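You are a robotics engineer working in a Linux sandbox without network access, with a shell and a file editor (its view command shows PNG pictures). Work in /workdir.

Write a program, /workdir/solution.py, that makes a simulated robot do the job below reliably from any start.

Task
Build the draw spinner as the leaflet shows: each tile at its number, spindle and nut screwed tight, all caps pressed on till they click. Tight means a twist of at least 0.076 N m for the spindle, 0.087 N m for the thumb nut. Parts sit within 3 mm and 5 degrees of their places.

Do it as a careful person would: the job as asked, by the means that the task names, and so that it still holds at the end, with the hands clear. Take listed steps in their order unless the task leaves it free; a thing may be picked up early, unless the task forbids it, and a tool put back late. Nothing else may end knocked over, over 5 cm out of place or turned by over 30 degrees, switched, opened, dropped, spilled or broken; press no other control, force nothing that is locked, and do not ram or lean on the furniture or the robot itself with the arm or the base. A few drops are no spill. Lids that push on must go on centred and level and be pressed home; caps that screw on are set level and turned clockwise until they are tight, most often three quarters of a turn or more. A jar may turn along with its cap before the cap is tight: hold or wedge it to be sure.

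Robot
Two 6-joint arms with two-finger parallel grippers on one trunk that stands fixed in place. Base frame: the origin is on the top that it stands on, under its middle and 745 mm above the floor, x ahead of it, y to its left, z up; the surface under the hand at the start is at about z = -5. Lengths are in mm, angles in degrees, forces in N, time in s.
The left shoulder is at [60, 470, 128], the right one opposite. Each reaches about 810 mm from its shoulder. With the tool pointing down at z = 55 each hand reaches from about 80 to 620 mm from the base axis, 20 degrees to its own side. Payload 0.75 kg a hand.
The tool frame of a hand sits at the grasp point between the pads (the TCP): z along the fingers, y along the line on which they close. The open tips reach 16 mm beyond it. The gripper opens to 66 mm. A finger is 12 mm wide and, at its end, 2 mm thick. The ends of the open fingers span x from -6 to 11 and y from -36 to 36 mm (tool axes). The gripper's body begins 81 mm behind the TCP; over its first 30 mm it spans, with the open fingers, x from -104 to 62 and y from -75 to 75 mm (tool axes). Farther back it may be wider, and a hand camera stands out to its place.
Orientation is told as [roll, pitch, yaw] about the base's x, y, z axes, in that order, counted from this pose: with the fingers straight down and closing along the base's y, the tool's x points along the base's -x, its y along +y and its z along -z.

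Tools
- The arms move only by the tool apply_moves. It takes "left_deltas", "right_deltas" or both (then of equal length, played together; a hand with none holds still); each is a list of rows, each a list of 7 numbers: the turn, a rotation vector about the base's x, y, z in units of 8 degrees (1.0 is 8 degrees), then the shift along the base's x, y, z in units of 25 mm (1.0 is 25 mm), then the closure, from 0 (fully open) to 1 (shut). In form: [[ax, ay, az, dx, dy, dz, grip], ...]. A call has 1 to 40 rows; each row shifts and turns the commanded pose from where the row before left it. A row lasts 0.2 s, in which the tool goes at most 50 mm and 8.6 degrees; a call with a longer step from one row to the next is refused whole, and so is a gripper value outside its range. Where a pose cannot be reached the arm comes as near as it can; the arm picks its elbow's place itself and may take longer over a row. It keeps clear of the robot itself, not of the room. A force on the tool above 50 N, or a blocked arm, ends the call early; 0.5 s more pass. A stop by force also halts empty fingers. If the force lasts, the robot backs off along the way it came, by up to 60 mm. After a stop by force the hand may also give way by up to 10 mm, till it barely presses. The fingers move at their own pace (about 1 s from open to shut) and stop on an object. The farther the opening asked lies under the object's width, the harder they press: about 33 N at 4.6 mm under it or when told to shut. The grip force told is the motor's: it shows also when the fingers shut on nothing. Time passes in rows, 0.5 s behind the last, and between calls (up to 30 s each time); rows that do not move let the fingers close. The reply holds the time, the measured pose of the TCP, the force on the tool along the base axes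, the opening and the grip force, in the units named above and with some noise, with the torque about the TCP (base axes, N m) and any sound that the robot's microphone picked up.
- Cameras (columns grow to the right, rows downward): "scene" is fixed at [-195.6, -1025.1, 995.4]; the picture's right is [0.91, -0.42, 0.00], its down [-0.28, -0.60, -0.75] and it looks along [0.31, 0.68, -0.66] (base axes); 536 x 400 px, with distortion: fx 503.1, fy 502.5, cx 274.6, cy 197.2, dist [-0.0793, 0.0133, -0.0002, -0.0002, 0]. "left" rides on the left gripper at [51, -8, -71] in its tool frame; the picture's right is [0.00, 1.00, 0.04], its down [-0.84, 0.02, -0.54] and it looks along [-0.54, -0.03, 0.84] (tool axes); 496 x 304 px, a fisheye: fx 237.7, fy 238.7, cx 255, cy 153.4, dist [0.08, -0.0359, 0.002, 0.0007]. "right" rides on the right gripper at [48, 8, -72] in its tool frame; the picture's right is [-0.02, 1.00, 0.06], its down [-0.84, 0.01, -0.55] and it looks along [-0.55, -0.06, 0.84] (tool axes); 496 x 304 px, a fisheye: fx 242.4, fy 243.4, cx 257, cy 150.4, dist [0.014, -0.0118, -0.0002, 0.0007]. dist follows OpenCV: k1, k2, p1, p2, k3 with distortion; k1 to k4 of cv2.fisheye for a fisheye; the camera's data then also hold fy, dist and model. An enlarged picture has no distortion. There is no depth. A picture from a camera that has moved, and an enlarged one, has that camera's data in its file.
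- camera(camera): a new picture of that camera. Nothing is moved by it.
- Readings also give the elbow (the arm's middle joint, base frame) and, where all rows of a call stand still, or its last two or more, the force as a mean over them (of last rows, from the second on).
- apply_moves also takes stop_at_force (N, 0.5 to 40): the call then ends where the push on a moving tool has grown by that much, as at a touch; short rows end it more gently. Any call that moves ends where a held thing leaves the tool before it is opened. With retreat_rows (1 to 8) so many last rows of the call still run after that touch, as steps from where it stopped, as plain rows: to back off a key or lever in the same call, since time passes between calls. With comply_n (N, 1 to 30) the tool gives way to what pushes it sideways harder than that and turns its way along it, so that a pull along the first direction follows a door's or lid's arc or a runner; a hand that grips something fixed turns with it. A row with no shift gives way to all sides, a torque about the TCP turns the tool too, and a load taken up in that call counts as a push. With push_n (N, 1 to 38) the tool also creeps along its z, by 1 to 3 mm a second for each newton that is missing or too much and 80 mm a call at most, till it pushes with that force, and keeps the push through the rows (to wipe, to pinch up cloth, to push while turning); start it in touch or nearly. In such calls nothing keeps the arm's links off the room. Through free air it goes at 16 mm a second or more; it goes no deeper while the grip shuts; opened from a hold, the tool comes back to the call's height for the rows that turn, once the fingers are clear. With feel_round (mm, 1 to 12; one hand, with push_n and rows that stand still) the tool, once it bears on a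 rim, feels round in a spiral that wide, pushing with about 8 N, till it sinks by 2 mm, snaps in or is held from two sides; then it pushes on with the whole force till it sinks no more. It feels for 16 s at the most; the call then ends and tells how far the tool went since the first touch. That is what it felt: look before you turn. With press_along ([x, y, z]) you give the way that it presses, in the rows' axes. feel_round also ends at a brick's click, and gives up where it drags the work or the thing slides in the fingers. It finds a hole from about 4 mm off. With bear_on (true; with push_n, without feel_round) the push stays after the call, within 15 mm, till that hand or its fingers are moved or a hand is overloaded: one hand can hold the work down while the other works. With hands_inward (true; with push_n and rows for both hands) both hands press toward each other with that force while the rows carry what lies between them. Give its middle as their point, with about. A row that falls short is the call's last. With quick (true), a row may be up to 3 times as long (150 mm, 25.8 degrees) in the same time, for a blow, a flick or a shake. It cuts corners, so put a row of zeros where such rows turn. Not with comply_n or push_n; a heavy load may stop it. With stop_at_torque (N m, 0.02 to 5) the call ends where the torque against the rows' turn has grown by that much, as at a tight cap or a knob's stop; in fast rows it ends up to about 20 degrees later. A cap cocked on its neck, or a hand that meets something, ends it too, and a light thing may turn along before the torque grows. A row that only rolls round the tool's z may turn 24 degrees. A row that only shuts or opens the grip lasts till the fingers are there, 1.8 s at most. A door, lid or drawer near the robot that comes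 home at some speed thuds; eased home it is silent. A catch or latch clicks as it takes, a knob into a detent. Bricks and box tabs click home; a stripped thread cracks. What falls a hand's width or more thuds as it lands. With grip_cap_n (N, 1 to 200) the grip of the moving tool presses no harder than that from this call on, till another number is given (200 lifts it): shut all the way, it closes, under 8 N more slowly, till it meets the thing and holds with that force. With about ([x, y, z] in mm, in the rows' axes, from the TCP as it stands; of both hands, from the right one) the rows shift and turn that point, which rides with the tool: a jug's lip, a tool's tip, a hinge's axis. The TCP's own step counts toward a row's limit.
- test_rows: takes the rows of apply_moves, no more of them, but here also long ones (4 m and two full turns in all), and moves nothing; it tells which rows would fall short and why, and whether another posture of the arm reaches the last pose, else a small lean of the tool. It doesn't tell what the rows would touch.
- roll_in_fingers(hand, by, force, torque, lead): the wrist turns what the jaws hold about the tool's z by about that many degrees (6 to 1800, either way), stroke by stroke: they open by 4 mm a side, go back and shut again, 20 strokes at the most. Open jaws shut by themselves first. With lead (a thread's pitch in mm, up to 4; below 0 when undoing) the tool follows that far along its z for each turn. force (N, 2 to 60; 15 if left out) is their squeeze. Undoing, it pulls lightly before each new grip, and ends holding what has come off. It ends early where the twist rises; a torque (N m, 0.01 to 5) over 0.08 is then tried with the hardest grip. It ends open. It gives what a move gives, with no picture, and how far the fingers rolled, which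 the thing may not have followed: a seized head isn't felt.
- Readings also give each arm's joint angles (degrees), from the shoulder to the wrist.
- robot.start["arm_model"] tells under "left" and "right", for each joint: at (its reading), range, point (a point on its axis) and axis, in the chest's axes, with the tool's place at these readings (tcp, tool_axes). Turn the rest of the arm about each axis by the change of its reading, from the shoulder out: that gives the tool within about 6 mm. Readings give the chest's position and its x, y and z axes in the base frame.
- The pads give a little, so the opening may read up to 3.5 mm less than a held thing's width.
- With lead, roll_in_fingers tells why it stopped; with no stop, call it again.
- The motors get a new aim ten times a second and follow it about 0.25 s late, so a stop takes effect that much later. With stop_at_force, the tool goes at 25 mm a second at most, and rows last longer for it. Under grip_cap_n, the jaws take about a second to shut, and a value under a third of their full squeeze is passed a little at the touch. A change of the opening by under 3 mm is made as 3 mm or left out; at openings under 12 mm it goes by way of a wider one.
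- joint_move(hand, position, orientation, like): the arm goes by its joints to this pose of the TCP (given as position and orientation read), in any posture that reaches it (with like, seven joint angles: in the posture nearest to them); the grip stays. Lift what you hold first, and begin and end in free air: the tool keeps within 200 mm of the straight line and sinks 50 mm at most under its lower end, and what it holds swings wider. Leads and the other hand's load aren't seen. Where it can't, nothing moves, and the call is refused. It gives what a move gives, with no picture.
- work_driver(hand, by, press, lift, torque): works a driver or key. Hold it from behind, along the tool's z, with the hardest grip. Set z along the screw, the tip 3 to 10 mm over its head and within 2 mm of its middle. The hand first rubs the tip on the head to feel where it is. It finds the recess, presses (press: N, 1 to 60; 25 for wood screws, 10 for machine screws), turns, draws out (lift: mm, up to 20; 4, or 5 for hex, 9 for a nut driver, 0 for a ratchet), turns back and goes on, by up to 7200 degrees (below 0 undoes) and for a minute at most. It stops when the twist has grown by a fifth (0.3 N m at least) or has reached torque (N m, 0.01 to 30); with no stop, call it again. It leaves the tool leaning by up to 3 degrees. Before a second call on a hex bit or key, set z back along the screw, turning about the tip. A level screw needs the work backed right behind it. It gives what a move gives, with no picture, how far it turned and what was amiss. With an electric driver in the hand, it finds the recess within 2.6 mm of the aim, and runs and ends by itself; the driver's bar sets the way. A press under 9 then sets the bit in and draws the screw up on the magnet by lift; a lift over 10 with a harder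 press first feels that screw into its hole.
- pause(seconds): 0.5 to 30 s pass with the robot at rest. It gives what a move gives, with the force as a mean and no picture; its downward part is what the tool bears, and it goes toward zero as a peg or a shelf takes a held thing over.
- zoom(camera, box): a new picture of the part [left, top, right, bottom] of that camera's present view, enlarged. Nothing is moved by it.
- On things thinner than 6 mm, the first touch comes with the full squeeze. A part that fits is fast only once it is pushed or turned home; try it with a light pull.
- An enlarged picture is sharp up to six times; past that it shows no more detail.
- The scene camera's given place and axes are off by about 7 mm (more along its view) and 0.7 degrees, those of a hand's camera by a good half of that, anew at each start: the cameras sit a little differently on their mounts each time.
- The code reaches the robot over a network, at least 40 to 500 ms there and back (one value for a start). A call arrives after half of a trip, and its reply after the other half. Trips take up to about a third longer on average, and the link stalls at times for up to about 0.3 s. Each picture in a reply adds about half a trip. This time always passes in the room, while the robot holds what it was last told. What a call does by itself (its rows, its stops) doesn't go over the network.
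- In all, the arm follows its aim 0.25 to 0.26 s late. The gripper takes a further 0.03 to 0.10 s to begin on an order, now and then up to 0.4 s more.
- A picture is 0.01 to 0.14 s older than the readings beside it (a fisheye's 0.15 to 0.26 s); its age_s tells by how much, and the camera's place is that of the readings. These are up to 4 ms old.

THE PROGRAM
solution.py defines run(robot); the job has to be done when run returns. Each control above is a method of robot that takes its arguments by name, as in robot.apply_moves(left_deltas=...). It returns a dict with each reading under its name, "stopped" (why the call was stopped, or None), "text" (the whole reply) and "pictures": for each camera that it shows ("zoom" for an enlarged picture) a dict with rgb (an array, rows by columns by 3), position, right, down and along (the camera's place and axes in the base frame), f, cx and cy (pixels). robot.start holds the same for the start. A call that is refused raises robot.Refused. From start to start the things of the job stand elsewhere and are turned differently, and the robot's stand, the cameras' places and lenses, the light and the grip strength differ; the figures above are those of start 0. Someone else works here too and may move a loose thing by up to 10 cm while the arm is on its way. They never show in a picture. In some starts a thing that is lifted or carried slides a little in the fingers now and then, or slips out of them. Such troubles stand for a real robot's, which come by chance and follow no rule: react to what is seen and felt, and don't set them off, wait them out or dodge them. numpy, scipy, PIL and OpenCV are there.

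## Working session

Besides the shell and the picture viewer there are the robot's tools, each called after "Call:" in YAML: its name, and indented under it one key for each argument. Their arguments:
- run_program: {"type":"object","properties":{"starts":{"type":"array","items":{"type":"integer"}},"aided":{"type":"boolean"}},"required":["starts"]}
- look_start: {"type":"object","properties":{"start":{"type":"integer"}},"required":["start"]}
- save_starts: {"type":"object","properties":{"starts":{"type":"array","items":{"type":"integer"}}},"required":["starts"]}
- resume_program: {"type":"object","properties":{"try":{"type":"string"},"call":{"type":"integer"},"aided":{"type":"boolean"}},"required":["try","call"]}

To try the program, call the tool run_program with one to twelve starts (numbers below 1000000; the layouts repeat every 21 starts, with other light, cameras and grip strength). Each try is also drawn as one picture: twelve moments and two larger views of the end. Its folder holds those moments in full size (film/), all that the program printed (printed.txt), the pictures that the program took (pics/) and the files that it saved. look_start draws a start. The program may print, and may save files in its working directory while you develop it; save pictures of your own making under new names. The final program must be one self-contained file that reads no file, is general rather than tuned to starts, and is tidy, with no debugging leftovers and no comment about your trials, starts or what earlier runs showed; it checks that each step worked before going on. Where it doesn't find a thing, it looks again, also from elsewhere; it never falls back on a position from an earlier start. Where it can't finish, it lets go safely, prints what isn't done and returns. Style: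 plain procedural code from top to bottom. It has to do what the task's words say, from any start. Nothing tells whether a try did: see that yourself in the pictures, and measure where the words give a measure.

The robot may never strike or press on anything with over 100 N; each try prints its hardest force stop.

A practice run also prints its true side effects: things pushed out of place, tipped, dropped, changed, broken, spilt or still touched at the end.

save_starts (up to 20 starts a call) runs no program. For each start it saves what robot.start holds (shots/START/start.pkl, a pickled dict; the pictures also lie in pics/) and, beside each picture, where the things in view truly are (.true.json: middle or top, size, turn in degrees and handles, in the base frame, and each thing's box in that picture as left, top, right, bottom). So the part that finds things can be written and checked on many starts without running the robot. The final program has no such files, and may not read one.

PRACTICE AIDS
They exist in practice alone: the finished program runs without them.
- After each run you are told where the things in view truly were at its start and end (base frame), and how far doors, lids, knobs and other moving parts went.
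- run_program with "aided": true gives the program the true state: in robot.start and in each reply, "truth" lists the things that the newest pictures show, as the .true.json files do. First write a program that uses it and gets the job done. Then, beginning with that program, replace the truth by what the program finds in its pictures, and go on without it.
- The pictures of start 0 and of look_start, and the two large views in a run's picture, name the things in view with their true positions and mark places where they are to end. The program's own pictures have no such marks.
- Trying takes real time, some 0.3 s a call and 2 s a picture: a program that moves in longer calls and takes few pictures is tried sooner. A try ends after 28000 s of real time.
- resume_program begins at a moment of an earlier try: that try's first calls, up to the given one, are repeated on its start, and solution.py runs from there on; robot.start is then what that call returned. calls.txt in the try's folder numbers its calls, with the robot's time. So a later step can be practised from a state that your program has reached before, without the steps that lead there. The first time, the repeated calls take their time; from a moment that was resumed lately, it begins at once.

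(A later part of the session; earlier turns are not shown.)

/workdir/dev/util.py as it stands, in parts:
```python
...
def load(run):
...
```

```bash
cd /workdir && cat src/60_plan* src/70_hold*
```

```text
# ---------------------------------------------------------------- room and reach

# Where the fingertips take a part, how wide it is there, and how the hand may be turned to it.
ANY_TURN = range(0, 360, 15)
GRIPS = {"tile": ((-14, 0, 4), 56, (90, 270)), "stud cap": ((0, 0, 4), 16, ANY_TURN),
         "spindle": ((0, 0, 8), 26, ANY_TURN), "bearing": ((0, 0, 3), 30, ANY_TURN),
         "arrow": ((0, 0, 6), 30, (0, 180)), "spacer": ((0, 0, 3.5), 24, ANY_TURN),
         "thumb nut": ((0, 0, 3), 30, ANY_TURN), "end cap": ((0, 0, 4), 20, ANY_TURN)}
SCREWED = ("spindle", "thumb nut")
UNFIT = 1e4     # the cost of a pose that cannot be taken


def box(xs, ys, zs):
    return np.array(list(itertools.product(xs, ys, zs)), float)


@functools.lru_cache(None)
def hand_solids(hand, opening):
    """The hand's convex pieces as hulls, each with the gap that it should keep."""
    finger = [np.vstack([box((-6, 10), (0, 2), [16]), box((-18, 18), (0, 22), [-29])]),
              np.vstack([box((-18, 18), (0, 22), [-29]), box((-34, 28), (0, 50), [-50, -81])])]
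    fingers = [(piece + [0, opening / 2, 0]) * [1, side, 1] for side in (1, -1) for piece in finger]
    body = [box((-104, 62), (-75, 75), (-160, -81)), box((-45, 45), (-45, 45), (-235, -160)),
            box(*[(-17, 17)] * 3) + arms[hand]["told_mount"][:3, 3]]
    return [(ConvexHull(corners), 8) for corners in fingers] + [
        (ConvexHull(corners), 30) for corners in body]


@functools.lru_cache(None)
def surface_of(kind):
    """Points all over a part, a few millimetres apart."""
    points = []
    for corners in KINDS[kind]["solids"]:
        low, high = corners.min(0), corners.max(0)
        grid = box(*[np.linspace(a, b, int((b - a) / 5) + 2) for a, b in zip(low, high)])
        planes = ConvexHull(corners).equations
        points += [corners[::1 + len(corners) // 48],
                   grid[(grid @ planes[:, :3].T + planes[:, 3]).max(1) < 1.5]]
    return np.vstack(points)


def column(x, y, radius, heights):
    return np.vstack([circle(radius, z, 12 + int(radius / 2))[0] for z in heights]) + [x, y, 0]


def obstacles(without=None):
    """Points on everything that stands on the table, leaving out one part."""
    fittings = [column(0, 0, r, [0]) for r in (BASE_RADIUS, 110, 100)]
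    fittings += [apply(place_frame(n), column(STUD_CIRCLE, 0, 4, [STUD_HEIGHT])) for n in NUMBERS]
    points = [apply(table["base"], np.vstack(fittings)), column(0, 0, 50, (10, 30, 50))]
    points += [column(-0.25 * max(z - 100, 0), 0, 36, [z]) for z in range(70, 460, 25)]
    points += [column(*arm["shoulder"][:2], 66, range(10, 180, 25)) for arm in arms.values()]
    points += [apply(table["leaflet"], box(np.arange(0, 341, 17), np.arange(-210, 211, 15), [0]))]
    points += [apply(part["pose"], surface_of(part["kind"]))
               for part in table["parts"] if part is not without]
    return np.vstack(points)


def joint_cost(hand, tool):
    """How near the arm comes to its limits at this pose."""
    q = joints_for(hand, tool)
    spare = np.minimum(q - [-150, 12, 12, -165, 10, -168], [150, 170, 160, 165, 121, 168] - q)
    if spare.min() < 0:
        return UNFIT
    return (np.maximum([0, 5, 40, 10, 12, 12] - spare, 0) ** 2).sum() / 8 + (q[5] / 100) ** 2


def crowding(hand, tool, opening, points, load=()):
    """How near the hand, and a load given as hulls, come to the points and to the table."""
    near = apply(inverse(tool), points[((points - tool[:3, 3]) ** 2).sum(1) < 250 ** 2])
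    cost = 0.0
    for hull, wanted in [*hand_solids(hand, round(opening)), *((hull, 14) for hull in load)]:
        some = near[((near > hull.min_bound - wanted) & (near < hull.max_bound + wanted)).all(1)]
        gap = (some @ hull.equations[:, :3].T + hull.equations[:, 3]).max(1).min(initial=wanted)
        if wanted > 20:
            gap = min(gap, 1.5 * (apply(tool, hull.points)[:, 2].min() - table["z"]))
        if gap < 0.15 * wanted:
            return UNFIT
        cost += 150 * (1 - gap / wanted) ** 2
    return cost


def pose_cost(hand, tool, opening, points, rise):
    """The cost of coming down to a pose from so much higher up."""
    cost = joint_cost(hand, shift(z=rise) @ tool) + joint_cost(hand, tool)
    return cost if cost >= UNFIT else cost + crowding(hand, tool, opening, points)


def grasp_pose(kind, frame, turn, lean):
    """The tool pose that holds a part at this pose, leaning about the line between the pads."""
    pads = TIPS * ([0, 1, 1] if kind in SCREWED and lean == 0 else 1)
    return (frame @ shift(*GRIPS[kind][0]) @ shift(z=0.05 * abs(lean))
            @ pose(rot("z", turn) @ DOWN @ rot("y", lean)) @ shift(*-pads))


def opening_for(kind):
    return min(GRIPS[kind][1] + 13, FULL_OPENING)


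def best_grasp(hand, kind, frames, turns, lean, points, rise):
    """The cheapest way to hold a part at one of these poses: cost, tool pose, the part's pose."""
    options = [(grasp_pose(kind, frame, turn, lean), frame) for frame in frames for turn in turns]
    costs = [pose_cost(hand, tool, opening_for(kind), points, rise) for tool, _ in options]
    return (min(costs), *options[int(np.argmin(costs))])


def plan_carry(part, sources, targets, rise, hands=HANDS, upright=False):
    """The best hand and lean to take a part from one of the source poses to one of the targets."""
    kind, points, best = part["kind"], obstacles(without=part), dict(cost=UNFIT)
    leans = [0] if upright else (0, 10, -10, 20, -20, 30, -30)
    choices = [ANY_TURN] if GRIPS[kind][2] is ANY_TURN else [[turn] for turn in GRIPS[kind][2]]
    for lean, hand, turns in itertools.product(leans, hands, choices):
        cost = lean ** 2 / 10
        if cost < best["cost"]:
            take = best_grasp(hand, kind, sources, turns, lean, points, 40)
            if cost + take[0] < best["cost"]:
                put = best_grasp(hand, kind, targets, turns, lean, points, rise)
                if cost + take[0] + put[0] < best["cost"]:
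                    best = dict(cost=cost + take[0] + put[0], hand=hand, take=take[1],
                                put=put[1], target=put[2], lean=lean)
    return best


def free_spots(part, room):
    """Places on the table with so much room round them, the roomiest first."""
    points = obstacles(without=part)[:, :2]
    spots = box(np.arange(60, 520, 20), np.arange(-480, 481, 20), [table["z"]])
    gaps = np.array([np.hypot(*(points - spot[:2]).T).min() for spot in spots])
    beside = np.hypot(*(spots - table["base"][:3, 3])[:, :2].T) > BASE_RADIUS
    for arm in arms.values():
        beside &= (abs(spots - arm["shoulder"])[:, :2] > np.add([110, 125], room)).any(1)
    return [(spots[k], gaps[k]) for k in np.argsort(-gaps) if beside[k] and gaps[k] > room]


def plan_relay(part, targets, rise):
    """The best carry to a free place from which the part can be taken on to a target."""
    kind, best = part["kind"], dict(cost=UNFIT)
    size = np.ptp(surface_of(kind), axis=0)
    points = obstacles(without=part)
    spots = [spot for spot, _ in sorted(
        free_spots(part, size[:2].min() / 2 + 12),
        key=lambda s: max(np.hypot(*(s[0] - arm["shoulder"])[:2]) for arm in arms.values())
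        - 1.5 * min(s[1], size[:2].max() / 2 + 25))]
    for spot in spots[:12]:
        rest = shift(*spot) @ shift(*-middle_of(kind, np.eye(4))[:2])
        for angle in range(0, 180, 180 if GRIPS[kind][2] is ANY_TURN else 30):
            frame = turned(rest, spot, angle)
            near = points[np.hypot(*(points - spot)[:, :2].T) < 130, None, :2]
            gap = np.linalg.norm(near - apply(frame, surface_of(kind))[::3, :2], axis=2).min(initial=30)
            if gap < 10:
                continue
            onward = plan_carry(part, [frame], targets, rise, upright=kind in SCREWED)["cost"] + 30 - gap
            if onward < best["cost"]:
                plan = plan_carry(part, [part["pose"]], [frame], 40)
                if plan["cost"] + onward < best["cost"]:
                    best = dict(plan, cost=plan["cost"] + onward)
    return best


def travel(robot, hand, tool, part=None):
    """Goes to a pose by the lowest free way: up, across and down. A part may be in the hand."""
    start, points = tool_pose(hand), obstacles(without=part)
    load = [ConvexHull(apply(part["held"], solid))
            for solid in KINDS[part["kind"]]["solids"]] if part else []
    shoulder, best = arms[hand]["shoulder"], (np.inf, [tool])

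    def above(end, height, radius):
        end = shift(z=max(table["z"] + height - apply(end, TIPS)[2], 0)) @ end
        wrist = apply(end, (0, 0, -HAND_LENGTH)) - shoulder
        excess = 1 - np.sqrt(radius ** 2 - wrist[2] ** 2) / np.hypot(*wrist[:2])
        return shift(*-max(excess, 0) * wrist[:2]) @ end

    for height, radius in itertools.product((45, 70, 110, 150, 220), (595, 520, 440)):
        cost = (height + 595 - radius) / 5
        stops = [start, above(start, height, 595), above(start, height, radius),
                 above(tool, height, radius), above(tool, height, 595), tool]
        for a, b in zip(stops, stops[1:]):
            first, last = joints_for(hand, a), joints_for(hand, b)
            count = int(np.linalg.norm((a - b)[:3, 3]) / 15 + abs(first - last)[3:].max() / 10)
            for q in joint_path(first, last, count)[1:-1]:
                if cost < best[0]:
                    cost += crowding(hand, tool_pose(hand, q), now[hand + "_width"], points, load)
        if cost < best[0]:
            best = cost, stops
    stops = best[1][1:]
    for stop, following in zip(stops, stops[1:]):
        if abs(stop - following).max() > 0.1 and abs(stop - tool_pose(hand))[:3, 3].max() > 8:
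            move(robot, hand, stop)
    move(robot, hand, tool)


# ---------------------------------------------------------------- taking and putting

def look_at_part(robot, hand, kind, frame, margin):
    radius = np.linalg.norm(np.ptp(surface_of(kind), axis=0)) / 2
    return look_at(robot, hand, middle_of(kind, frame), radius + margin)


def take(robot, part, plan):
    hand, kind = plan["hand"], part["kind"]
    grasp = inverse(part["pose"]) @ plan["take"]
    set_fingers(robot, hand, FULL_OPENING)
    travel(robot, hand, shift(z=95 if kind == "spindle" else 40) @ plan["take"])
    view = look_at_part(robot, hand, kind, part["pose"], 18)
    robot.note('close',kind=kind,pose=part['pose'])
    seen = min(find_parts(view, [kind]), key=lambda s: np.linalg.norm((s["pose"] - part["pose"])[:3, 3]))
    log('close',kind,six(inverse(part['pose'])@seen['pose']),seen['match'])
    part["pose"] = seen["pose"]
    set_fingers(robot, hand, opening_for(kind))
    tool = part["pose"] @ grasp
    move(robot, hand, shift(z=22) @ tool, 15)
    settle(robot, hand, shift(z=17) @ tool, 1.0)
    go_on(robot, hand, tool, 5)
    log('at',six(inverse(tool)@tool_pose(hand)))
    set_fingers(robot, hand, 0)
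    view = look_at_part(robot, hand, kind, part["pose"], 8)
    frame = search_part(view, kind, [part["pose"]], square_grid(3, 0.5), 0.6)
    frame, matched, visible = fit_part(view, kind, frame, shift(*middle_of(kind, frame)), [1, 1, 3, 3, 3, 0.5])
    part["held"] = inverse(view["tool"]) @ frame
    robot.note('shut',kind=kind,pose=frame)
    log('shut',now[hand+'_width'],now[hand+'_grip_force'],six(inverse(part['pose'])@frame),matched,visible)


def check_hold(robot, hand, part):
    kind = part["kind"]
    view = look_at_part(robot, hand, kind, tool_pose(hand) @ part["held"], 8)
    frame, matched, visible = fit_part(view, kind, view["tool"] @ part["held"], view["tool"] @ shift(*TIPS), [1, 3, 2, 3, 1, 2], (10, 5, 3, 2))
    robot.note('held',kind=kind,pose=frame)
    log('held',now[hand+'_width'],six(shift(*-TIPS)@inverse(view['tool'])@frame@inverse(part['held'])@shift(*TIPS)),matched,visible)


def check_base(robot, hand, part=None):
    view = look(robot, hand, (0, -0.5), 1.0)
    if part:
        view["fingers"] |= covered(view, view["tool"] @ part["held"], KINDS[part["kind"]]["solids"], 4)
    base, counts = fit_base(view, table["base"], (6, 3, 2))
    robot.note('base',pose=base)
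    log('base',six(inverse(table['base'])@base),counts.ravel())
    return base
```

```bash
cd /workdir && cat dev/mk.sh dev/rec.py dev/tail.py dev/ex6.py dev/ex6a.py dev/ex6b.py dev/lib.py dev/util.py
```

```text
#!/bin/sh
# usage: dev/mk.sh [extra files...]  -> builds solution.py
cd /workdir; cat src/*.py "$@" > solution.py; python3 -m py_compile solution.py && wc -l solution.py

# ---- development recorder (not part of the final program) ----
import pickle as _pk, time as _tm, os as _os
cv2.setNumThreads(1)
np.set_printoptions(precision=1,suppress=True,linewidth=200)
def six(T): return np.r_[turn_between(np.eye(4),T),T[:3,3]]
_N=[0]
def log(*a):
    with open('log.txt','a') as f: print(_N[0],*[round(float(x),2) if isinstance(x,(float,np.floating)) else x for x in a],file=f)
def restore(run,call):
    with open(f'/workdir/runs/{run}/state.pkl','rb') as f:
        while True:
            try: n,a,t=_pk.load(f)
            except EOFError: break
            for h in HANDS: arms[h].update(a[h])
            table.clear(); table.update(t)
            if n>=call: break
    _N[0]=call
class Rec:
    def __init__(s, robot):
        s._r=robot; s.start=robot.start; s.Refused=robot.Refused; s.t0=_tm.time(); s.first=True
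        s.f=open('log.pkl','wb'); s.g=open('state.pkl','wb'); s._put('start',{},robot.start)
    def _put(s,name,kw,r):
        d=dict(r); d['pictures']={c:{k:v for k,v in p.items() if k!='rgb'} for c,p in r.get('pictures',{}).items()}
        _pk.dump((_N[0],name,kw,d,_tm.time()-s.t0),s.f); s.f.flush()
    def note(s,name,**kw):
        _pk.dump((_N[0],'note:'+name,kw,{},_tm.time()-s.t0),s.f); s.f.flush()
    def keep(s):
        _pk.dump((_N[0],{h:{k:v for k,v in arms[h].items() if k!='lens' or s.first} for h in HANDS},table),s.g); s.g.flush(); s.first=False
    def __getattr__(s,name):
        fn=getattr(s._r,name)
        def call(**kw):
            s.keep(); _N[0]+=1
            r=fn(**kw); s._put(name,kw,r)
            if name not in('zoom','camera'):
                odd=[l for l in r['text'].split('\n') if l and not l.startswith(('time','left_','right_','chest','left joints allow','right joints allow'))]
                if odd: log('!',name,' | '.join(odd)[:400])
            return r
        return call
_run=run
def run(robot):
    import traceback
    robot=Rec(robot)
    try: _run(robot)
    except Exception: log(traceback.format_exc()[-1500:]); print('CRASH')
    robot.keep()
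NAME={'brass stud cap':'stud cap','ball bearing':'bearing','spinner arrow':'arrow','white spacer':'spacer','green end cap':'end cap'}
def prepare(robot):
    set_up(robot); views=[]; sightings=[]
    for h in HANDS:
        move(robot,h,upright_tool(*tool_pose(h)[:2,3],250)); move(robot,h,upright_tool(330,400*SIDE[h],240))
        calibrate_camera(robot,h)
    for h in HANDS:
        s=SIDE[h]
        for x,y,z,yaw in ((480,470,250,0),(480,290,250,0),(280,400,250,0),(130,230,250,-30),(300,130,240,0)):
            move(robot,h,upright_tool(x,y*s,z,yaw*s))
            for side in (-1,1):
                views.append(look(robot,h,(0.5*side,-0.65),0.65)); robot.note('survey')
        sightings+=sight_base(robot,h,spot_base(views,22))
        move(robot,h,upright_tool(330,450*s,240))
    calibrate_arms(sightings); robot.note('cal',arms={h:{k:v for k,v in arms[h].items() if k!='lens'} for h in HANDS},table=table)
    table['leaflet']=shift(table['base'][0,3]+150,table['base'][1,3],table['z'])@pose(rot('y',-55))
    F=[p for v in views for p in find_parts(locate_view(v))]; table['parts']=[]
    for t in robot.start['truth']:
        c=[p for p in F if ('tile' if 'tile' in t['name'] else NAME.get(t['name'],t['name']))==p['kind'] and np.hypot(*(middle_of(p['kind'],p['pose'])-t['centre'])[:2])<22]
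        if c: table['parts'].append(max(c,key=lambda p:p['match']))
        else: log('missing',t)
def park(robot,h):
    if abs(tool_pose(h)[1,3])<400: travel(robot,h,upright_tool(330,450*SIDE[h],200))
def other(h): return HANDS[h=='left']
def fetch(robot,part,targets,rise):
    plan=plan_carry(part,[part['pose']],targets,rise,upright=part['kind'] in SCREWED)
    if plan['cost']>150:
        t=_tm.time(); relay=plan_relay(part,targets,rise); log('relay',plan['cost'],relay['cost'],_tm.time()-t,relay.get('lean'),relay.get('target',np.eye(4))[:3,3])
        if relay['cost']+60<plan['cost']:
            h=relay['hand']; park(robot,other(h)); take(robot,part,relay); travel(robot,h,shift(z=30)@relay['put'],part); check_hold(robot,h,part)
            go_on(robot,h,shift(z=-2)@relay['put'],5); part['pose']=tool_pose(h)@part['held']; set_fingers(robot,h,opening_for(part['kind'])); move(robot,h,shift(z=40)@relay['put'],15)
            plan=plan_carry(part,[part['pose']],targets,rise,upright=part['kind'] in SCREWED)
    h=plan['hand']; log('PLAN',part['kind'],part['number'],h,plan['cost'],plan['lean']); park(robot,other(h)); take(robot,part,plan)
    travel(robot,h,shift(z=rise)@plan['put'],part); check_hold(robot,h,part); check_base(robot,h,part)
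    target=plan['target']
    if GRIPS[part['kind']][2] is ANY_TURN: target=target@pose(rot('z',heading((inverse(target)@plan['put']@part['held'])[:,0])))
    return h,target
def lower(robot,h,part,target,zs):
    tool=target@inverse(part['held'])
    settle(robot,h,shift(z=zs[0])@tool)
    for z in zs:
        if z!=zs[0]: go_on(robot,h,shift(z=z)@tool)
        log(' z',z,(tool_pose(h)@part['held']-target)[:3,3],now[h+'_force'],now[h+'_width'])
def leave(robot,h,part,target,up):
    check_hold(robot,h,part)
    set_fingers(robot,h,opening_for(part['kind'])); part['pose']=target; part['done']=True
    move(robot,h,shift(z=up)@target@inverse(part['held']),12)
    v=look_at_part(robot,h,part['kind'],target,25); f,m,vis=fit_part(v,part['kind'],target,target,[2,2,2,2,2,3],(8,4,2)); robot.note('after',kind=part['kind'],pose=f); log('after',six(inverse(target)@f),m,vis)
def get(kind,n=None): return [p for p in table['parts'] if p['kind']==kind and p['number']==n and not p.get('done')][0]
def run(robot):
    prepare(robot)
    for n in NUMBERS:
        part=get('tile',n); h,target=fetch(robot,part,[table['base']@place_frame(n)@shift(STUD_CIRCLE)],32)
        lower(robot,h,part,target,(23,15,8,0,-5)); leave(robot,h,part,target,35)
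    robot.keep()
def run(robot):
    now.update(robot.start); restore('014_start3',255); SCALE=(1,)
    for n in NUMBERS:
        part=get('stud cap'); h,target=fetch(robot,part,[table['base']@place_frame(n)@shift(STUD_CIRCLE,0,13)],25)
        if n<3: lower(robot,h,part,target,(11,4,0,-5,-10,-15,-20,-30))
        else:
            lower(robot,h,part,target,(11,2))
            drive(robot,h,[arms[h]['aim']]*3,push_n=(20,30,38)[n-3],feel_round=3,press_along=[0,0,-1]); log(' felt',(tool_pose(h)@part['held']-target)[:3,3],now[h+'_force'],now[h+'_width'],now['time'])
            arms[h]['aim']=joints(h); arms[h]['goal']=tool_pose(h)
        go_on(robot,h,tool_pose(h))
        leave(robot,h,part,target,35)
import glob as _g
from util import *
for _f in sorted(_g.glob('/workdir/src/*.py')): exec(compile(open(_f).read(),_f,'exec'))
class Fake:
    def __init__(s,start): s.start=start
def open_run(run):
    S,V=views(run if '/' in run else '/workdir/runs/'+run)
    for h in HANDS:
        if h in S['pictures']: S['pictures'][h]['rgb']=np.zeros((304,496,3),np.uint8)
    set_up(Fake(S)); return S,V
def mk(v):
    now.update(v['now']); p=dict(v['p']); p['rgb']=rgb(p); return make_view(v['h'],p)
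def draw(view,cam,pieces,sc=1,mask=True):
    im=(view['rgb'][:,:,::-1]*255).astype(np.uint8); im=cv2.resize(im,None,fx=sc,fy=sc,interpolation=cv2.INTER_CUBIC if sc>1 else cv2.INTER_AREA)
    if mask:
        cs,_=cv2.findContours(view['fingers'].astype(np.uint8),cv2.RETR_LIST,cv2.CHAIN_APPROX_SIMPLE); cv2.drawContours(im,[(c*sc).astype(np.int32) for c in cs],-1,(255,128,0),1)
    for pc in pieces:
        for u in project(view,pc[0],cam):
            if abs(u).max()<2000: cv2.circle(im,tuple(np.round(((u+0.5)*sc-0.5)*16).astype(int)),14,(255,0,255),-1,cv2.LINE_AA,4)
    return im
def save(ims,cols,name='a'):
    h=max(i.shape[0] for i in ims); w=max(i.shape[1] for i in ims); rows=(len(ims)+cols-1)//cols
    G=np.zeros((rows*h,cols*w,3),np.uint8)
    for k,i in enumerate(ims): G[k//cols*h:k//cols*h+i.shape[0],k%cols*w:k%cols*w+i.shape[1]]=i
    cv2.imwrite(f'/workdir/dev/out/{name}.png',G)
def six(T): return np.r_[turn_between(np.eye(4),T),T[:3,3]]
def calibrated(run):
    "opens a run with the calibration that it noted, or one made here"
    S,V=open_run(run); f=f'/workdir/dev/out/cal_{run}.pkl'; kw=None
    for n,name,k,r,t in load(run):
        if name=='note:cal': kw=k; break
    if kw is None and os.path.exists(f): kw=pickle.load(open(f,'rb'))
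    if kw is None:
        for h in HANDS:
            told=arms[h]['told_mount']
            x,c=fit_outline([mk(v) for v in V if v['tag']=='fingers' and v['h']==h],finger_edges,lambda _,x:told@nudge(x),np.zeros(6),[.35]*3+[5]*3,(50,30,15,8,4,2,2)); arms[h]['mount']=told@nudge(x)
        ws=[mk(v) for v in V if v['tag']=='base']; sg=[(w,find_base(w,19)) for w in ws]; sg=[s for s in sg if s[1] is not None]; print(run,len(sg),'of',len(ws))
        calibrate_arms(sg); kw=dict(arms={h:{k:v for k,v in arms[h].items() if k!='lens'} for h in HANDS},table=dict(table)); pickle.dump(kw,open(f,'wb'))
    for h in HANDS: arms[h].update(kw['arms'][h])
    table.update(kw['table']); table['z']=table['base'][2,3]-BASE_HEIGHT; return S,V
def resumed(run,first):
    calibrated(first); return views('/workdir/runs/'+run)[1]
def show(V,tags,sc=0.6,cols=6,lo=0,hi=1e9,dots=True):
    ims=[]
    for v in V:
        if (v['tag'] in tags or not tags) and lo<=v['n']<=hi:
            w=mk(v); n=v['note']; cam=inverse(n['pose'])@w['camera'] if n.get('pose') is not None else None
            pcs=[] if cam is None or not dots else part_edges(w,cam,n['kind']) if 'kind' in n else [label_edges(),rim_edges(cam[:3,3])]
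            im=draw(w,cam,pcs,sc,dots); cv2.putText(im,f"{v['n']} {v['tag']}",(3,14),0,.5,(0,255,255),1); ims.append(im)
    save(ims,cols)
import pickle, numpy as np, cv2, glob, os
from scipy.spatial.transform import Rotation as Rot
np.set_printoptions(precision=2,suppress=True,linewidth=200)
def load(run):
    if not os.path.isdir(run): run=glob.glob(f'/workdir/runs/{run}*')[0]
    out=[]
    with open(run+'/log.pkl','rb') as f:
        while True:
            try: out.append(pickle.load(f))
            except EOFError: break
    import json
    files=sorted(glob.glob(run+'/pics/*.json'),key=lambda f:int(os.path.basename(f).split('_')[0]))
    meta=[(f,json.load(open(f))) for f in files if 'true' not in f]
    for n,name,kw,r,t in out:
        for c,p in r.get('pictures',{}).items():
            for k,(f,m) in enumerate(meta):
                if f.endswith(c+'.json') and np.allclose(m['position'],p['position']) and m['f']==p['f'] and m['cx']==p['cx']:
                    p['file']=f[:-4]+'png'; del meta[k]; break
    return out
def rgb(p): return cv2.imread(p['file'])[:,:,::-1].copy()
def views(run):
    "zoom pictures with the readings before them and the note after them"
    L=load(run); out=[]; now={}
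    for i,(n,name,kw,r,t) in enumerate(L):
        if 'time' in r: now=r
        if name=='zoom':
            nx=L[i+1] if i+1<len(L) else (0,'',{})
            out.append(dict(p=r['pictures']['zoom'],h=kw['camera'],box=kw['box'],now=now,tag=nx[1][5:] if nx[1].startswith('note:') else '',note=nx[2],n=n,truth=r.get('truth')))
    return L[0][3],out
```

```bash
cd /workdir && ls runs/ && cat runs/015_start3/log.txt | cut -c1-330 | head -120; cat runs/015_start3/printed.txt | head
```

```text
003_start1
004_start16
004_start3
005_start0
006_start19
006_start40
006_start61
007_start19
007_start29
008_start19
008_start29
009_start0
009_start1
009_start10
009_start11
009_start2
009_start3
009_start4
009_start5
009_start6
009_start7
009_start8
009_start9
010_start19
011_start12
011_start13
011_start14
011_start19
012_start11
012_start3
013_start11
013_start3
014_start3
015_start3
255 PLAN stud cap None right 135.23 0
259 close stud cap [ 0.   0.   0.  -0.2  1.2  2.6] 0.72
263 at [-0.3 -0.3  0.2  0.1 -0.  -0.2]
265 shut 14.6 32.8 [ 0.2 -0.  -0.6  0.2 -0.2 -0.4] 0.76 0.42
269 held 14.6 [-0.   0.5 -0.2 -0.1  0.   0.1] 0.85 0.42
270 base [-0.   0.3 -0.   0.3  0.8  0.5] [ 22  23 120  11  14 140]
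272  z 11 [ 0.5 -0.   9.9] [-2.2, -5.1, 1.6] 14.6
273  z 4 [-0.  -0.3  6.2] [3.2, 3.6, 7.4] 14.6
274  z 0 [-0.3 -0.5  2. ] [2.2, 3.8, 8.1] 14.4
275  z -5 [-0.3 -0.5  1.7] [3.0, 5.8, 13.7] 14.4
276  z -10 [-0.3 -0.5  1.6] [-1.6, -4.7, 14.0] 14.4
277  z -15 [ 0.  -0.6  1.1] [0.8, -1.8, 19.7] 14.4
278  z -20 [ 0.2 -0.7  0.8] [-0.7, -4.6, 24.0] 14.3
279  z -30 [ 1.8  0.7 -2.9] [-2.6, -8.0, 25.8] 14.2
281 held 14.0 [-0.1 -0.   0.2  0.3 -0.  -0.1] 0.12 0.41
284 after [ 1.3  0.  -0.2  1.2  1.6 -3.3] 0.31 1.0
284 relay 269.62 134.38 4.96 -10 [180.    0.  -10.2]
288 close stud cap [ 0.   0.  -0.  -2.4 -3.7  2.1] 0.77
293 at [-0.1  0.1 -0.2  0.8 -0.2 -0.3]
295 shut 14.6 33.2 [-0.1 -0.1  0.7  0.7 -0.8 -0.3] 0.84 0.44
299 held 14.6 [ 0.1  0.1 -0.4  0.   0.  -0.1] 0.86 0.44
302 PLAN stud cap None left 112.55 0
307 close stud cap [ -0.2   0.5 -60.7  -1.2   0.7   1.7] 0.75
312 at [ 0.  -0.1 -0.2  0.4  0.1 -0.6]
314 shut 14.9 33.6 [-0.  -0.2 -0.1  0.2 -0.6 -0.1] 0.5 0.44
318 held 14.9 [-0.1  1.9  0.3 -0.4  0.   0.5] 0.89 0.43
319 base [ 0.4  0.1 -0.2  0.3  0.6  0.5] [ 24  28 110  44  44 140]
324  z 11 [ 0.8  0.4 11.1] [-0.6, -1.0, 2.8] 14.9
325  z 4 [ 0.4 -0.5  6.3] [0.5, -2.0, 3.5] 14.9
326  z 0 [-0.1 -0.9  2.7] [0.4, -2.8, 3.2] 14.9
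327  z -5 [-0.  -1.4  1.9] [2.3, -4.0, 12.5] 14.9
328  z -10 [-0.  -1.6  1.8] [0.6, -3.1, 16.5] 14.9
329  z -15 [ 0.1 -1.9  1.6] [-3.1, -0.5, 22.4] 14.9
330  z -20 [ 0.5 -2.3  0.9] [-5.3, 5.1, 25.5] 14.9
331  z -30 [ 2.  -4.3 -3.3] [-2.4, 2.1, 33.3] 14.2
333 held 14.0 [-0.   1.2  0.1  0.3  0.3 -0.7] 0.45 0.38
336 after [ 0.4  0.8 -0.  -0.9  0.1  2.1] 0.63 1.0
336 relay 185.4 138.8 4.09 0 [180.    0.  -10.2]
336 PLAN stud cap None left 185.4 -20
339 close stud cap [-0.  -0.  -0.  -1.8 -3.1  2.3] 0.71
344 at [ 0.1  0.  -0.3 -0.7 -0.7 -0.6]
346 shut 14.9 33.6 [ 0.4 -0.3 -0.3 -0.9 -1.2 -0. ] 0.63 0.46
349 held 14.9 [ 0.   0.8 -0.1 -0.   0.   0. ] 0.59 0.45
350 base [ 0.   0.  -0.2  0.7  0.2 -1.3] [ 19  19 100  40  53 140]
354  z 11 [ 0.3 -0.3 10.3] [-0.6, -1.2, 2.6] 14.9
355  z 2 [ 0.  -1.7  5.2] [0.8, -2.5, 6.1] 14.9
356 ! apply_moves the left tool went since the first touch: [-1.4, 0.9, -4.2] | stopped in row 4 (left hand): it sank and bears again, or is held from two sides; the commanded pose is now the measured one
356  felt [-1.2 -1.9  0.1] [1.7, -0.7, 4.7] 14.9 607.1
358 held 14.9 [ 0.1  0.5 -0.1  0.1 -0.1 -0.1] 0.7 0.45
361 after [ 1.1 -0.2  0.  -0.9  0.6  1.1] 0.75 1.0
361 PLAN stud cap None right 142.19 -10
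366 close stud cap [-0.   0.  -0.  -0.2  0.5  2.4] 0.69
372 at [ 0.2 -0.   0.  -0.8 -0.4 -0.9]
374 shut 15.0 32.8 [ 0.3 -0.2  0.4 -0.1 -0.4  0.5] 0.57 0.5
377 held 15.0 [ 0.1  1.  -0.2 -0.5  0.   0.9] 0.76 0.49
378 base [-0.  -0.5  0.3  0.2 -0.4  1.2] [ 28  30 120  43  48 140]
383  z 11 [ 0.4  0.1 11.8] [0.0, -0.7, 3.1] 15.0
384  z 2 [0.3 0.6 2.7] [0.8, 2.1, 3.8] 15.0
385 ! apply_moves the right tool went since the first touch: [0.0, 1.1, -4.0]
385  felt [ 0.8  2.4 -1.4] [6.3, 5.1, 9.4] 14.6 670.7
387 held 14.6 [-0.   0.1 -0.2  0.6  0.5 -1.7] 0.47 0.48
388 ! apply_moves right hand out of reach, approached as far as the arm can: row 1 (row 1: the arm can't take that pose from this posture; short by 0.0 mm and 3.0 degrees)
390 after [-0.7  0.5  0.1 -0.3  0.1  1.8] 0.74 1.0
390 PLAN stud cap None right 112.66 0
394 close stud cap [ 0.  -0.   0.  -1.8 -3.4  2.3] 0.72
399 at [-0.  -0.1 -0.2 -0.9 -0.3 -1.1]
401 shut 14.9 33.0 [ 0.1  0.1  0.1  0.2 -0.2 -0.2] 0.78 0.46
404 held 14.9 [ 0.2  1.7 -0.2 -0.2 -0.   0.4] 0.89 0.46
405 base [-0.3  0.1  0.   0.5  0.7  0.4] [ 44  48 112  28  28 140]
408  z 11 [ 0.   0.5 11.5] [1.9, 0.7, 2.9] 14.9
409  z 2 [-0.2 -0.2  2.7] [1.4, 0.0, 3.9] 14.9
410 ! apply_moves the right tool went since the first touch: [-0.9, -0.2, 0.1]
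410  felt [-0.8 -0.3  1.9] [14.2, -1.9, 8.7] 14.9 722.0
412 held 14.9 [-0.   1.3  0.  -0.1 -0.1  0.3] 0.81 0.46
415 after [ 0.  0. -0.  0.  0. -0.] 0.0 0.7
```

```bash
cd /workdir/dev && python3 -c "
from util import *
L=load('015')
ks=set()
for n,name,kw,r,t in L:
    ks|=set(r.keys())
print(ks)
for n,name,kw,r,t in L:
    if 'push_n' in kw: print(n,kw); print(r['text'])
for t in L[0][3]['truth']: print(t)
"
```

```text
{'left_position', 'left_mean force', 'right_position', 'stopped in row 4 (left hand)', 'left_elbow', '4.69 times; it has an f, cx and cy of its own', '3.90 times; it has an f, cx and cy of its own', '4.23 times; it has an f, cx and cy of its own', '3.74 times; it has an f, cx and cy of its own', 'right_width', '4.38 times; it has an f, cx and cy of its own', 'time', '0.99 times; it has an f, cx and cy of its own', '3.43 times; it has an f, cx and cy of its own', 'the left tool went since the first touch', 'right_grip_force', 'arm_model', '1.02 times; it has an f, cx and cy of its own', 'left_grip_force', 'left_torque', 'left_force', 'right_orientation', 'right hand out of reach, approached as far as the arm can', 'left_joint angles', 'truth', 'chest position', 'right_torque', '4.33 times; it has an f, cx and cy of its own', 'the right tool went since the first touch', 'chest axes', '3.06 times; it has an f, cx and cy of its own', 'right_joint angles', '1.36 times; it has an f, cx and cy of its own', "left joints allow a turn about the tool's z of", '2.85 times; it has an f, cx and cy of its own', "right joints allow a turn about the tool's z of", 'right_elbow', '4.74 times; it has an f, cx and cy of its own', 'pictures', 'right_force', '4.37 times; it has an f, cx and cy of its own', 'right_mean force', '4.41 times; it has an f, cx and cy of its own',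 '3.73 times; it has an f, cx and cy of its own', 'left_width', '3.15 times; it has an f, cx and cy of its own', '2.79 times; it has an f, cx and cy of its own', 'text', 'stopped', 'left_orientation'}
356 {'left_deltas': [[0.0, 0.0, 0.0, 0.0, 0.0, 0.0, 1.0], [0.0, 0.0, 0.0, 0.0, 0.0, 0.0, 1.0], [0.0, 0.0, 0.0, 0.0, 0.0, 0.0, 1.0], [0.0, 0.0, 0.0, 0.0, 0.0, 0.0, 1.0]], 'push_n': 20, 'feel_round': 3, 'press_along': [0, 0, -1]}
time: 607.1
left_position: [422.1, 62.8, 55.1]
left_orientation: [-0.6, -23.4, -94.0]
left_force: [1.7, -0.7, 4.7]
left_mean force: [-1.4, 0.06, 11.22]
left_torque: [0.09, -0.08, 0.08]
left_width: 14.9
left_grip_force: 33.1
left_joint angles: [41.6, 33.3, 0.0, 77.8, 22.5, 56.8, -62.9]
left_elbow: [220.0, 327.8, 346.0]
right_position: [329.2, -445.3, 205.2]
right_orientation: [1.0, -1.2, -0.3]
right_force: [-0.4, -0.3, -1.4]
right_mean force: [6.65, 1.44, 2.84]
right_torque: [-0.05, 0.07, -0.04]
right_width: 28.6
right_grip_force: 0.0
right_joint angles: [4.6, -17.4, 0.0, 112.6, 0.9, 83.6, 4.8]
right_elbow: [27.0, -473.0, 432.0]
left joints allow a turn about the tool's z of: [110.0, -230.0]
the left tool went since the first touch: [-1.4, 0.9, -4.2]
chest position: [0.0, 0.1, 127.8]
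chest axes: [[1.0, 0.0, 0.0001], [0.0, 1.0, 0.0], [-0.0001, 0.0, 1.0]]
stopped in row 4 (left hand): it sank and bears again, or is held from two sides; the commanded pose is now the measured one
385 {'right_deltas': [[0.0, 0.0, 0.0, 0.0, 0.0, 0.0, 1.0], [0.0, 0.0, 0.0, 0.0, 0.0, 0.0, 1.0], [0.0, 0.0, 0.0, 0.0, 0.0, 0.0, 1.0], [0.0, 0.0, 0.0, 0.0, 0.0, 0.0, 1.0]], 'push_n': 30, 'feel_round': 3, 'press_along': [0, 0, -1]}
time: 670.7
left_position: [323.4, 446.0, 208.6]
left_orientation: [-1.2, 0.6, 0.7]
left_force: [7.6, -0.1, 2.6]
left_mean force: [7.16, -0.69, 2.61]
left_torque: [-0.03, -0.04, -0.1]
left_width: 28.9
left_grip_force: 0.0
left_joint angles: [4.3, -17.4, 0.0, 111.9, 1.3, 86.0, 4.8]
left_elbow: [27.1, 472.0, 432.0]
right_position: [406.7, -28.8, 50.9]
right_orientation: [0.4, -12.4, 57.2]
right_force: [6.3, 5.1, 9.4]
right_mean force: [-0.77, -3.15, 12.58]
right_torque: [0.0, -0.01, 0.09]
right_width: 14.6
right_grip_force: 33.2
right_joint angles: [51.2, 37.7, 0.0, 68.5, 1.9, 61.7, -6.8]
right_elbow: [204.0, -290.1, 329.0]
right joints allow a turn about the tool's z of: [180.0, -160.0]
the right tool went since the first touch: [0.0, 1.1, -4.0]
chest position: [0.0, 0.1, 127.8]
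chest axes: [[1.0, 0.0, 0.0001], [0.0, 1.0, 0.0], [-0.0001, 0.0, 1.0]]
410 {'right_deltas': [[0.0, 0.0, 0.0, 0.0, 0.0, 0.0, 1.0], [0.0, 0.0, 0.0, 0.0, 0.0, 0.0, 1.0], [0.0, 0.0, 0.0, 0.0, 0.0, 0.0, 1.0], [0.0, 0.0, 0.0, 0.0, 0.0, 0.0, 1.0]], 'push_n': 38, 'feel_round': 3, 'press_along': [0, 0, -1]}
time: 722.0
left_position: [323.3, 446.0, 208.6]
left_orientation: [-1.2, 0.6, 0.7]
left_force: [6.6, -0.8, 2.6]
left_mean force: [7.04, -0.62, 2.59]
left_torque: [-0.03, -0.08, -0.07]
left_width: 28.9
left_grip_force: 0.1
left_joint angles: [4.3, -17.4, 0.0, 112.0, 1.3, 86.0, 4.8]
left_elbow: [27.1, 472.0, 432.0]
right_position: [311.7, -41.1, 53.7]
right_orientation: [-1.4, -1.4, 56.1]
right_force: [14.2, -1.9, 8.7]
right_mean force: [2.13, -3.27, 10.84]
right_torque: [0.01, -0.05, 0.15]
right_width: 14.9
right_grip_force: 33.4
right_joint angles: [60.2, 31.9, 0.0, 77.1, -1.5, 69.7, 4.6]
right_elbow: [164.1, -289.1, 351.0]
right joints allow a turn about the tool's z of: [170.0, -180.0]
the right tool went since the first touch: [-0.9, -0.2, 0.1]
chest position: [0.0, 0.1, 127.8]
chest axes: [[1.0, 0.0, 0.0001], [0.0, 1.0, 0.0], [-0.0001, 0.0, 1.0]]
{'name': 'yellow team tile', 'centre': [286.0, 36.0, 26.0], 'size': [106.0, 56.0, 14.0], 'yaw': -100.0, 'tilt': 0, 'foot_top_z': [19.0, 33.0]}
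{'name': 'green team tile', 'centre': [342.0, 90.0, 26.0], 'size': [106.0, 56.0, 14.0], 'yaw': -172.0, 'tilt': 0, 'foot_top_z': [19.0, 33.0]}
{'name': 'red team tile', 'centre': [410.0, 52.0, 26.0], 'size': [106.0, 56.0, 14.0], 'yaw': 116.0, 'tilt': 0, 'foot_top_z': [19.0, 33.0]}
{'name': 'blue team tile', 'centre': [396.0, -24.0, 26.0], 'size': [106.0, 56.0, 14.0], 'yaw': 43.0, 'tilt': 0, 'foot_top_z': [19.0, 33.0]}
{'name': 'purple team tile', 'centre': [319.0, -34.0, 26.0], 'size': [106.0, 56.0, 14.0], 'yaw': -28.0, 'tilt': 0, 'foot_top_z': [19.0, 33.0]}
{'name': 'ball bearing', 'centre': [404.0, -249.0, -1.0], 'size': [30.0, 29.0, 10.0], 'yaw': -15.0, 'tilt': 0, 'foot_top_z': [-6.0, 4.0]}
{'name': 'spinner arrow', 'centre': [108.0, -283.0, 4.0], 'size': [158.0, 36.0, 20.0], 'yaw': -166.0, 'tilt': 0, 'foot_top_z': [-6.0, 14.0]}
{'name': 'white spacer', 'centre': [466.0, -171.0, -1.0], 'size': [24.0, 23.0, 10.0], 'yaw': 174.0, 'tilt': 0, 'foot_top_z': [-6.0, 4.0]}
{'name': 'brass stud cap', 'centre': [296.0, -129.0, 0.0], 'size': [16.0, 16.0, 14.0], 'yaw': 170.0, 'tilt': 0, 'foot_top_z': [-6.0, 7.0]}
{'name': 'brass stud cap', 'centre': [373.0, -196.0, 0.0], 'size': [16.0, 16.0, 14.0], 'yaw': -94.0, 'tilt': 0, 'foot_top_z': [-6.0, 7.0]}
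{'name': 'brass stud cap', 'centre': [134.0, -133.0, 0.0], 'size': [16.0, 16.0, 14.0], 'yaw': -26.0, 'tilt': 0, 'foot_top_z': [-6.0, 7.0]}
{'name': 'brass stud cap', 'centre': [302.0, -311.0, 0.0], 'size': [16.0, 16.0, 14.0], 'yaw': 161.0, 'tilt': 0, 'foot_top_z': [-6.0, 7.0]}
{'name': 'brass stud cap', 'centre': [290.0, -196.0, 0.0], 'size': [16.0, 16.0, 14.0], 'yaw': -52.0, 'tilt': 0, 'foot_top_z': [-6.0, 7.0]}
{'name': 'spindle', 'centre': [418.0, -186.0, 38.0], 'size': [26.0, 26.0, 88.0], 'yaw': -87.0, 'tilt': 0, 'foot_top_z': [-6.0, 82.0]}
{'name': 'thumb nut', 'centre': [252.0, -259.0, 0.0], 'size': [30.0, 29.0, 12.0], 'yaw': 64.0, 'tilt': 0, 'foot_top_z': [-6.0, 6.0]}
{'name': 'green end cap', 'centre': [148.0, -335.0, 2.0], 'size': [20.0, 20.0, 17.0], 'yaw': -157.0, 'tilt': 0, 'foot_top_z': [-6.0, 11.0]}
```

View /workdir/start0/pics/000_scene.png

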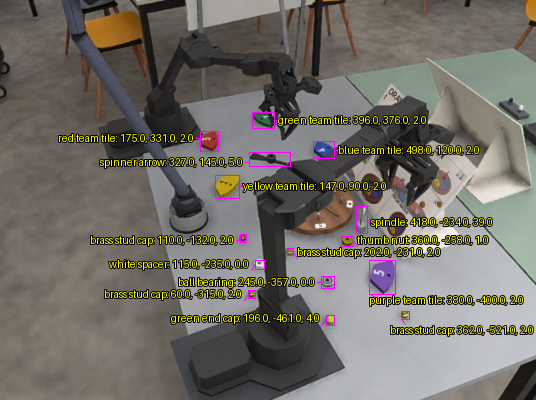

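```bash
cd /workdir && ls runs/015_start3 runs/015_start3/film; tail -5 runs/015_start3/calls.txt; ls start0 start0/pics; ls shots | head -3; ls shots/3 shots/3/pics; cat shots/3/pics/*scene.true.json | head -c 1500
```

```text
runs/015_start3:
calls.txt
film
film.png
log.pkl
log.txt
pics
printed.txt
solution.py
state.pkl

runs/015_start3/film:
00_0s.png
01_25s.png
02_67s.png
03_93s.png
04_127s.png
05_160s.png
06_226s.png
07_288s.png
08_362s.png
09_451s.png
10_641s.png
11_727s.png
411 723.1 s apply_moves
412 723.3 s zoom
413 724.9 s apply_moves
414 726.6 s apply_moves
415 726.8 s zoom
start0:
pics

start0/pics:
000_left.json
000_left.png
000_right.json
000_right.png
000_scene.json
000_scene.png
0
1
10
shots/3:
pics
start.pkl

shots/3/pics:
000_left.json
000_left.png
000_left.true.json
000_right.json
000_right.png
000_right.true.json
000_scene.json
000_scene.png
000_scene.true.json
{"time_s": 0.0, "things": [{"name": "yellow team tile", "centre": [256.0, 333.0, 1.0], "size": [106.0, 56.0, 14.0], "yaw": -147.0, "tilt": 0, "foot_top_z": [-6.0, 8.0], "box": [156, 184, 190, 200]}, {"name": "green team tile", "centre": [386.0, 224.0, 1.0], "size": [106.0, 56.0, 14.0], "yaw": 81.0, "tilt": 0, "foot_top_z": [-6.0, 8.0], "box": [224, 192, 249, 207]}, {"name": "red team tile", "centre": [513.0, 398.0, 1.0], "size": [106.0, 56.0, 14.0], "yaw": 35.0, "tilt": 0, "foot_top_z": [-6.0, 8.0], "box": [253, 174, 280, 186]}, {"name": "blue team tile", "centre": [263.0, 437.0, 1.0], "size": [106.0, 56.0, 14.0], "yaw": -48.0, "tilt": 0, "foot_top_z": [-6.0, 8.0], "box": [156, 176, 187, 187]}, {"name": "purple team tile", "centre": [493.0, 261.0, 1.0], "size": [106.0, 56.0, 14.0], "yaw": 59.0, "tilt": 0, "foot_top_z": [-6.0, 8.0], "box": [261, 186, 286, 203]}, {"name": "ball bearing", "centre":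 [404.0, -249.0, -1.0], "size": [30.0, 29.0, 10.0], "yaw": -15.0, "tilt": 0, "foot_top_z": [-6.0, 4.0], "box": [314, 290, 335, 306]}, {"name": "spinner arrow", "centre": [108.0, -283.0, 4.0], "size": [158.0, 36.0, 20.0], "yaw": -166.0, "tilt": 0, "foot_top_z": [-6.0, 14.0], "box": [97, 318, 181, 353]}, {"name": "white spacer", "centre": [466.0, -171.0, -1.0], "size": [24.0, 23.0, 10.0], "yaw": 174.0, "tilt": 0, "foot_top_z": [-6.0, 4.0], "box": [332, 264, 347, 276]}, {"name": "brass stud cap", "centre": [296.0, -129.0, 0.0], "size": [16.0, 16.0, 14.0], "yaw": 170.0, "tilt": 0, "foot_to
```

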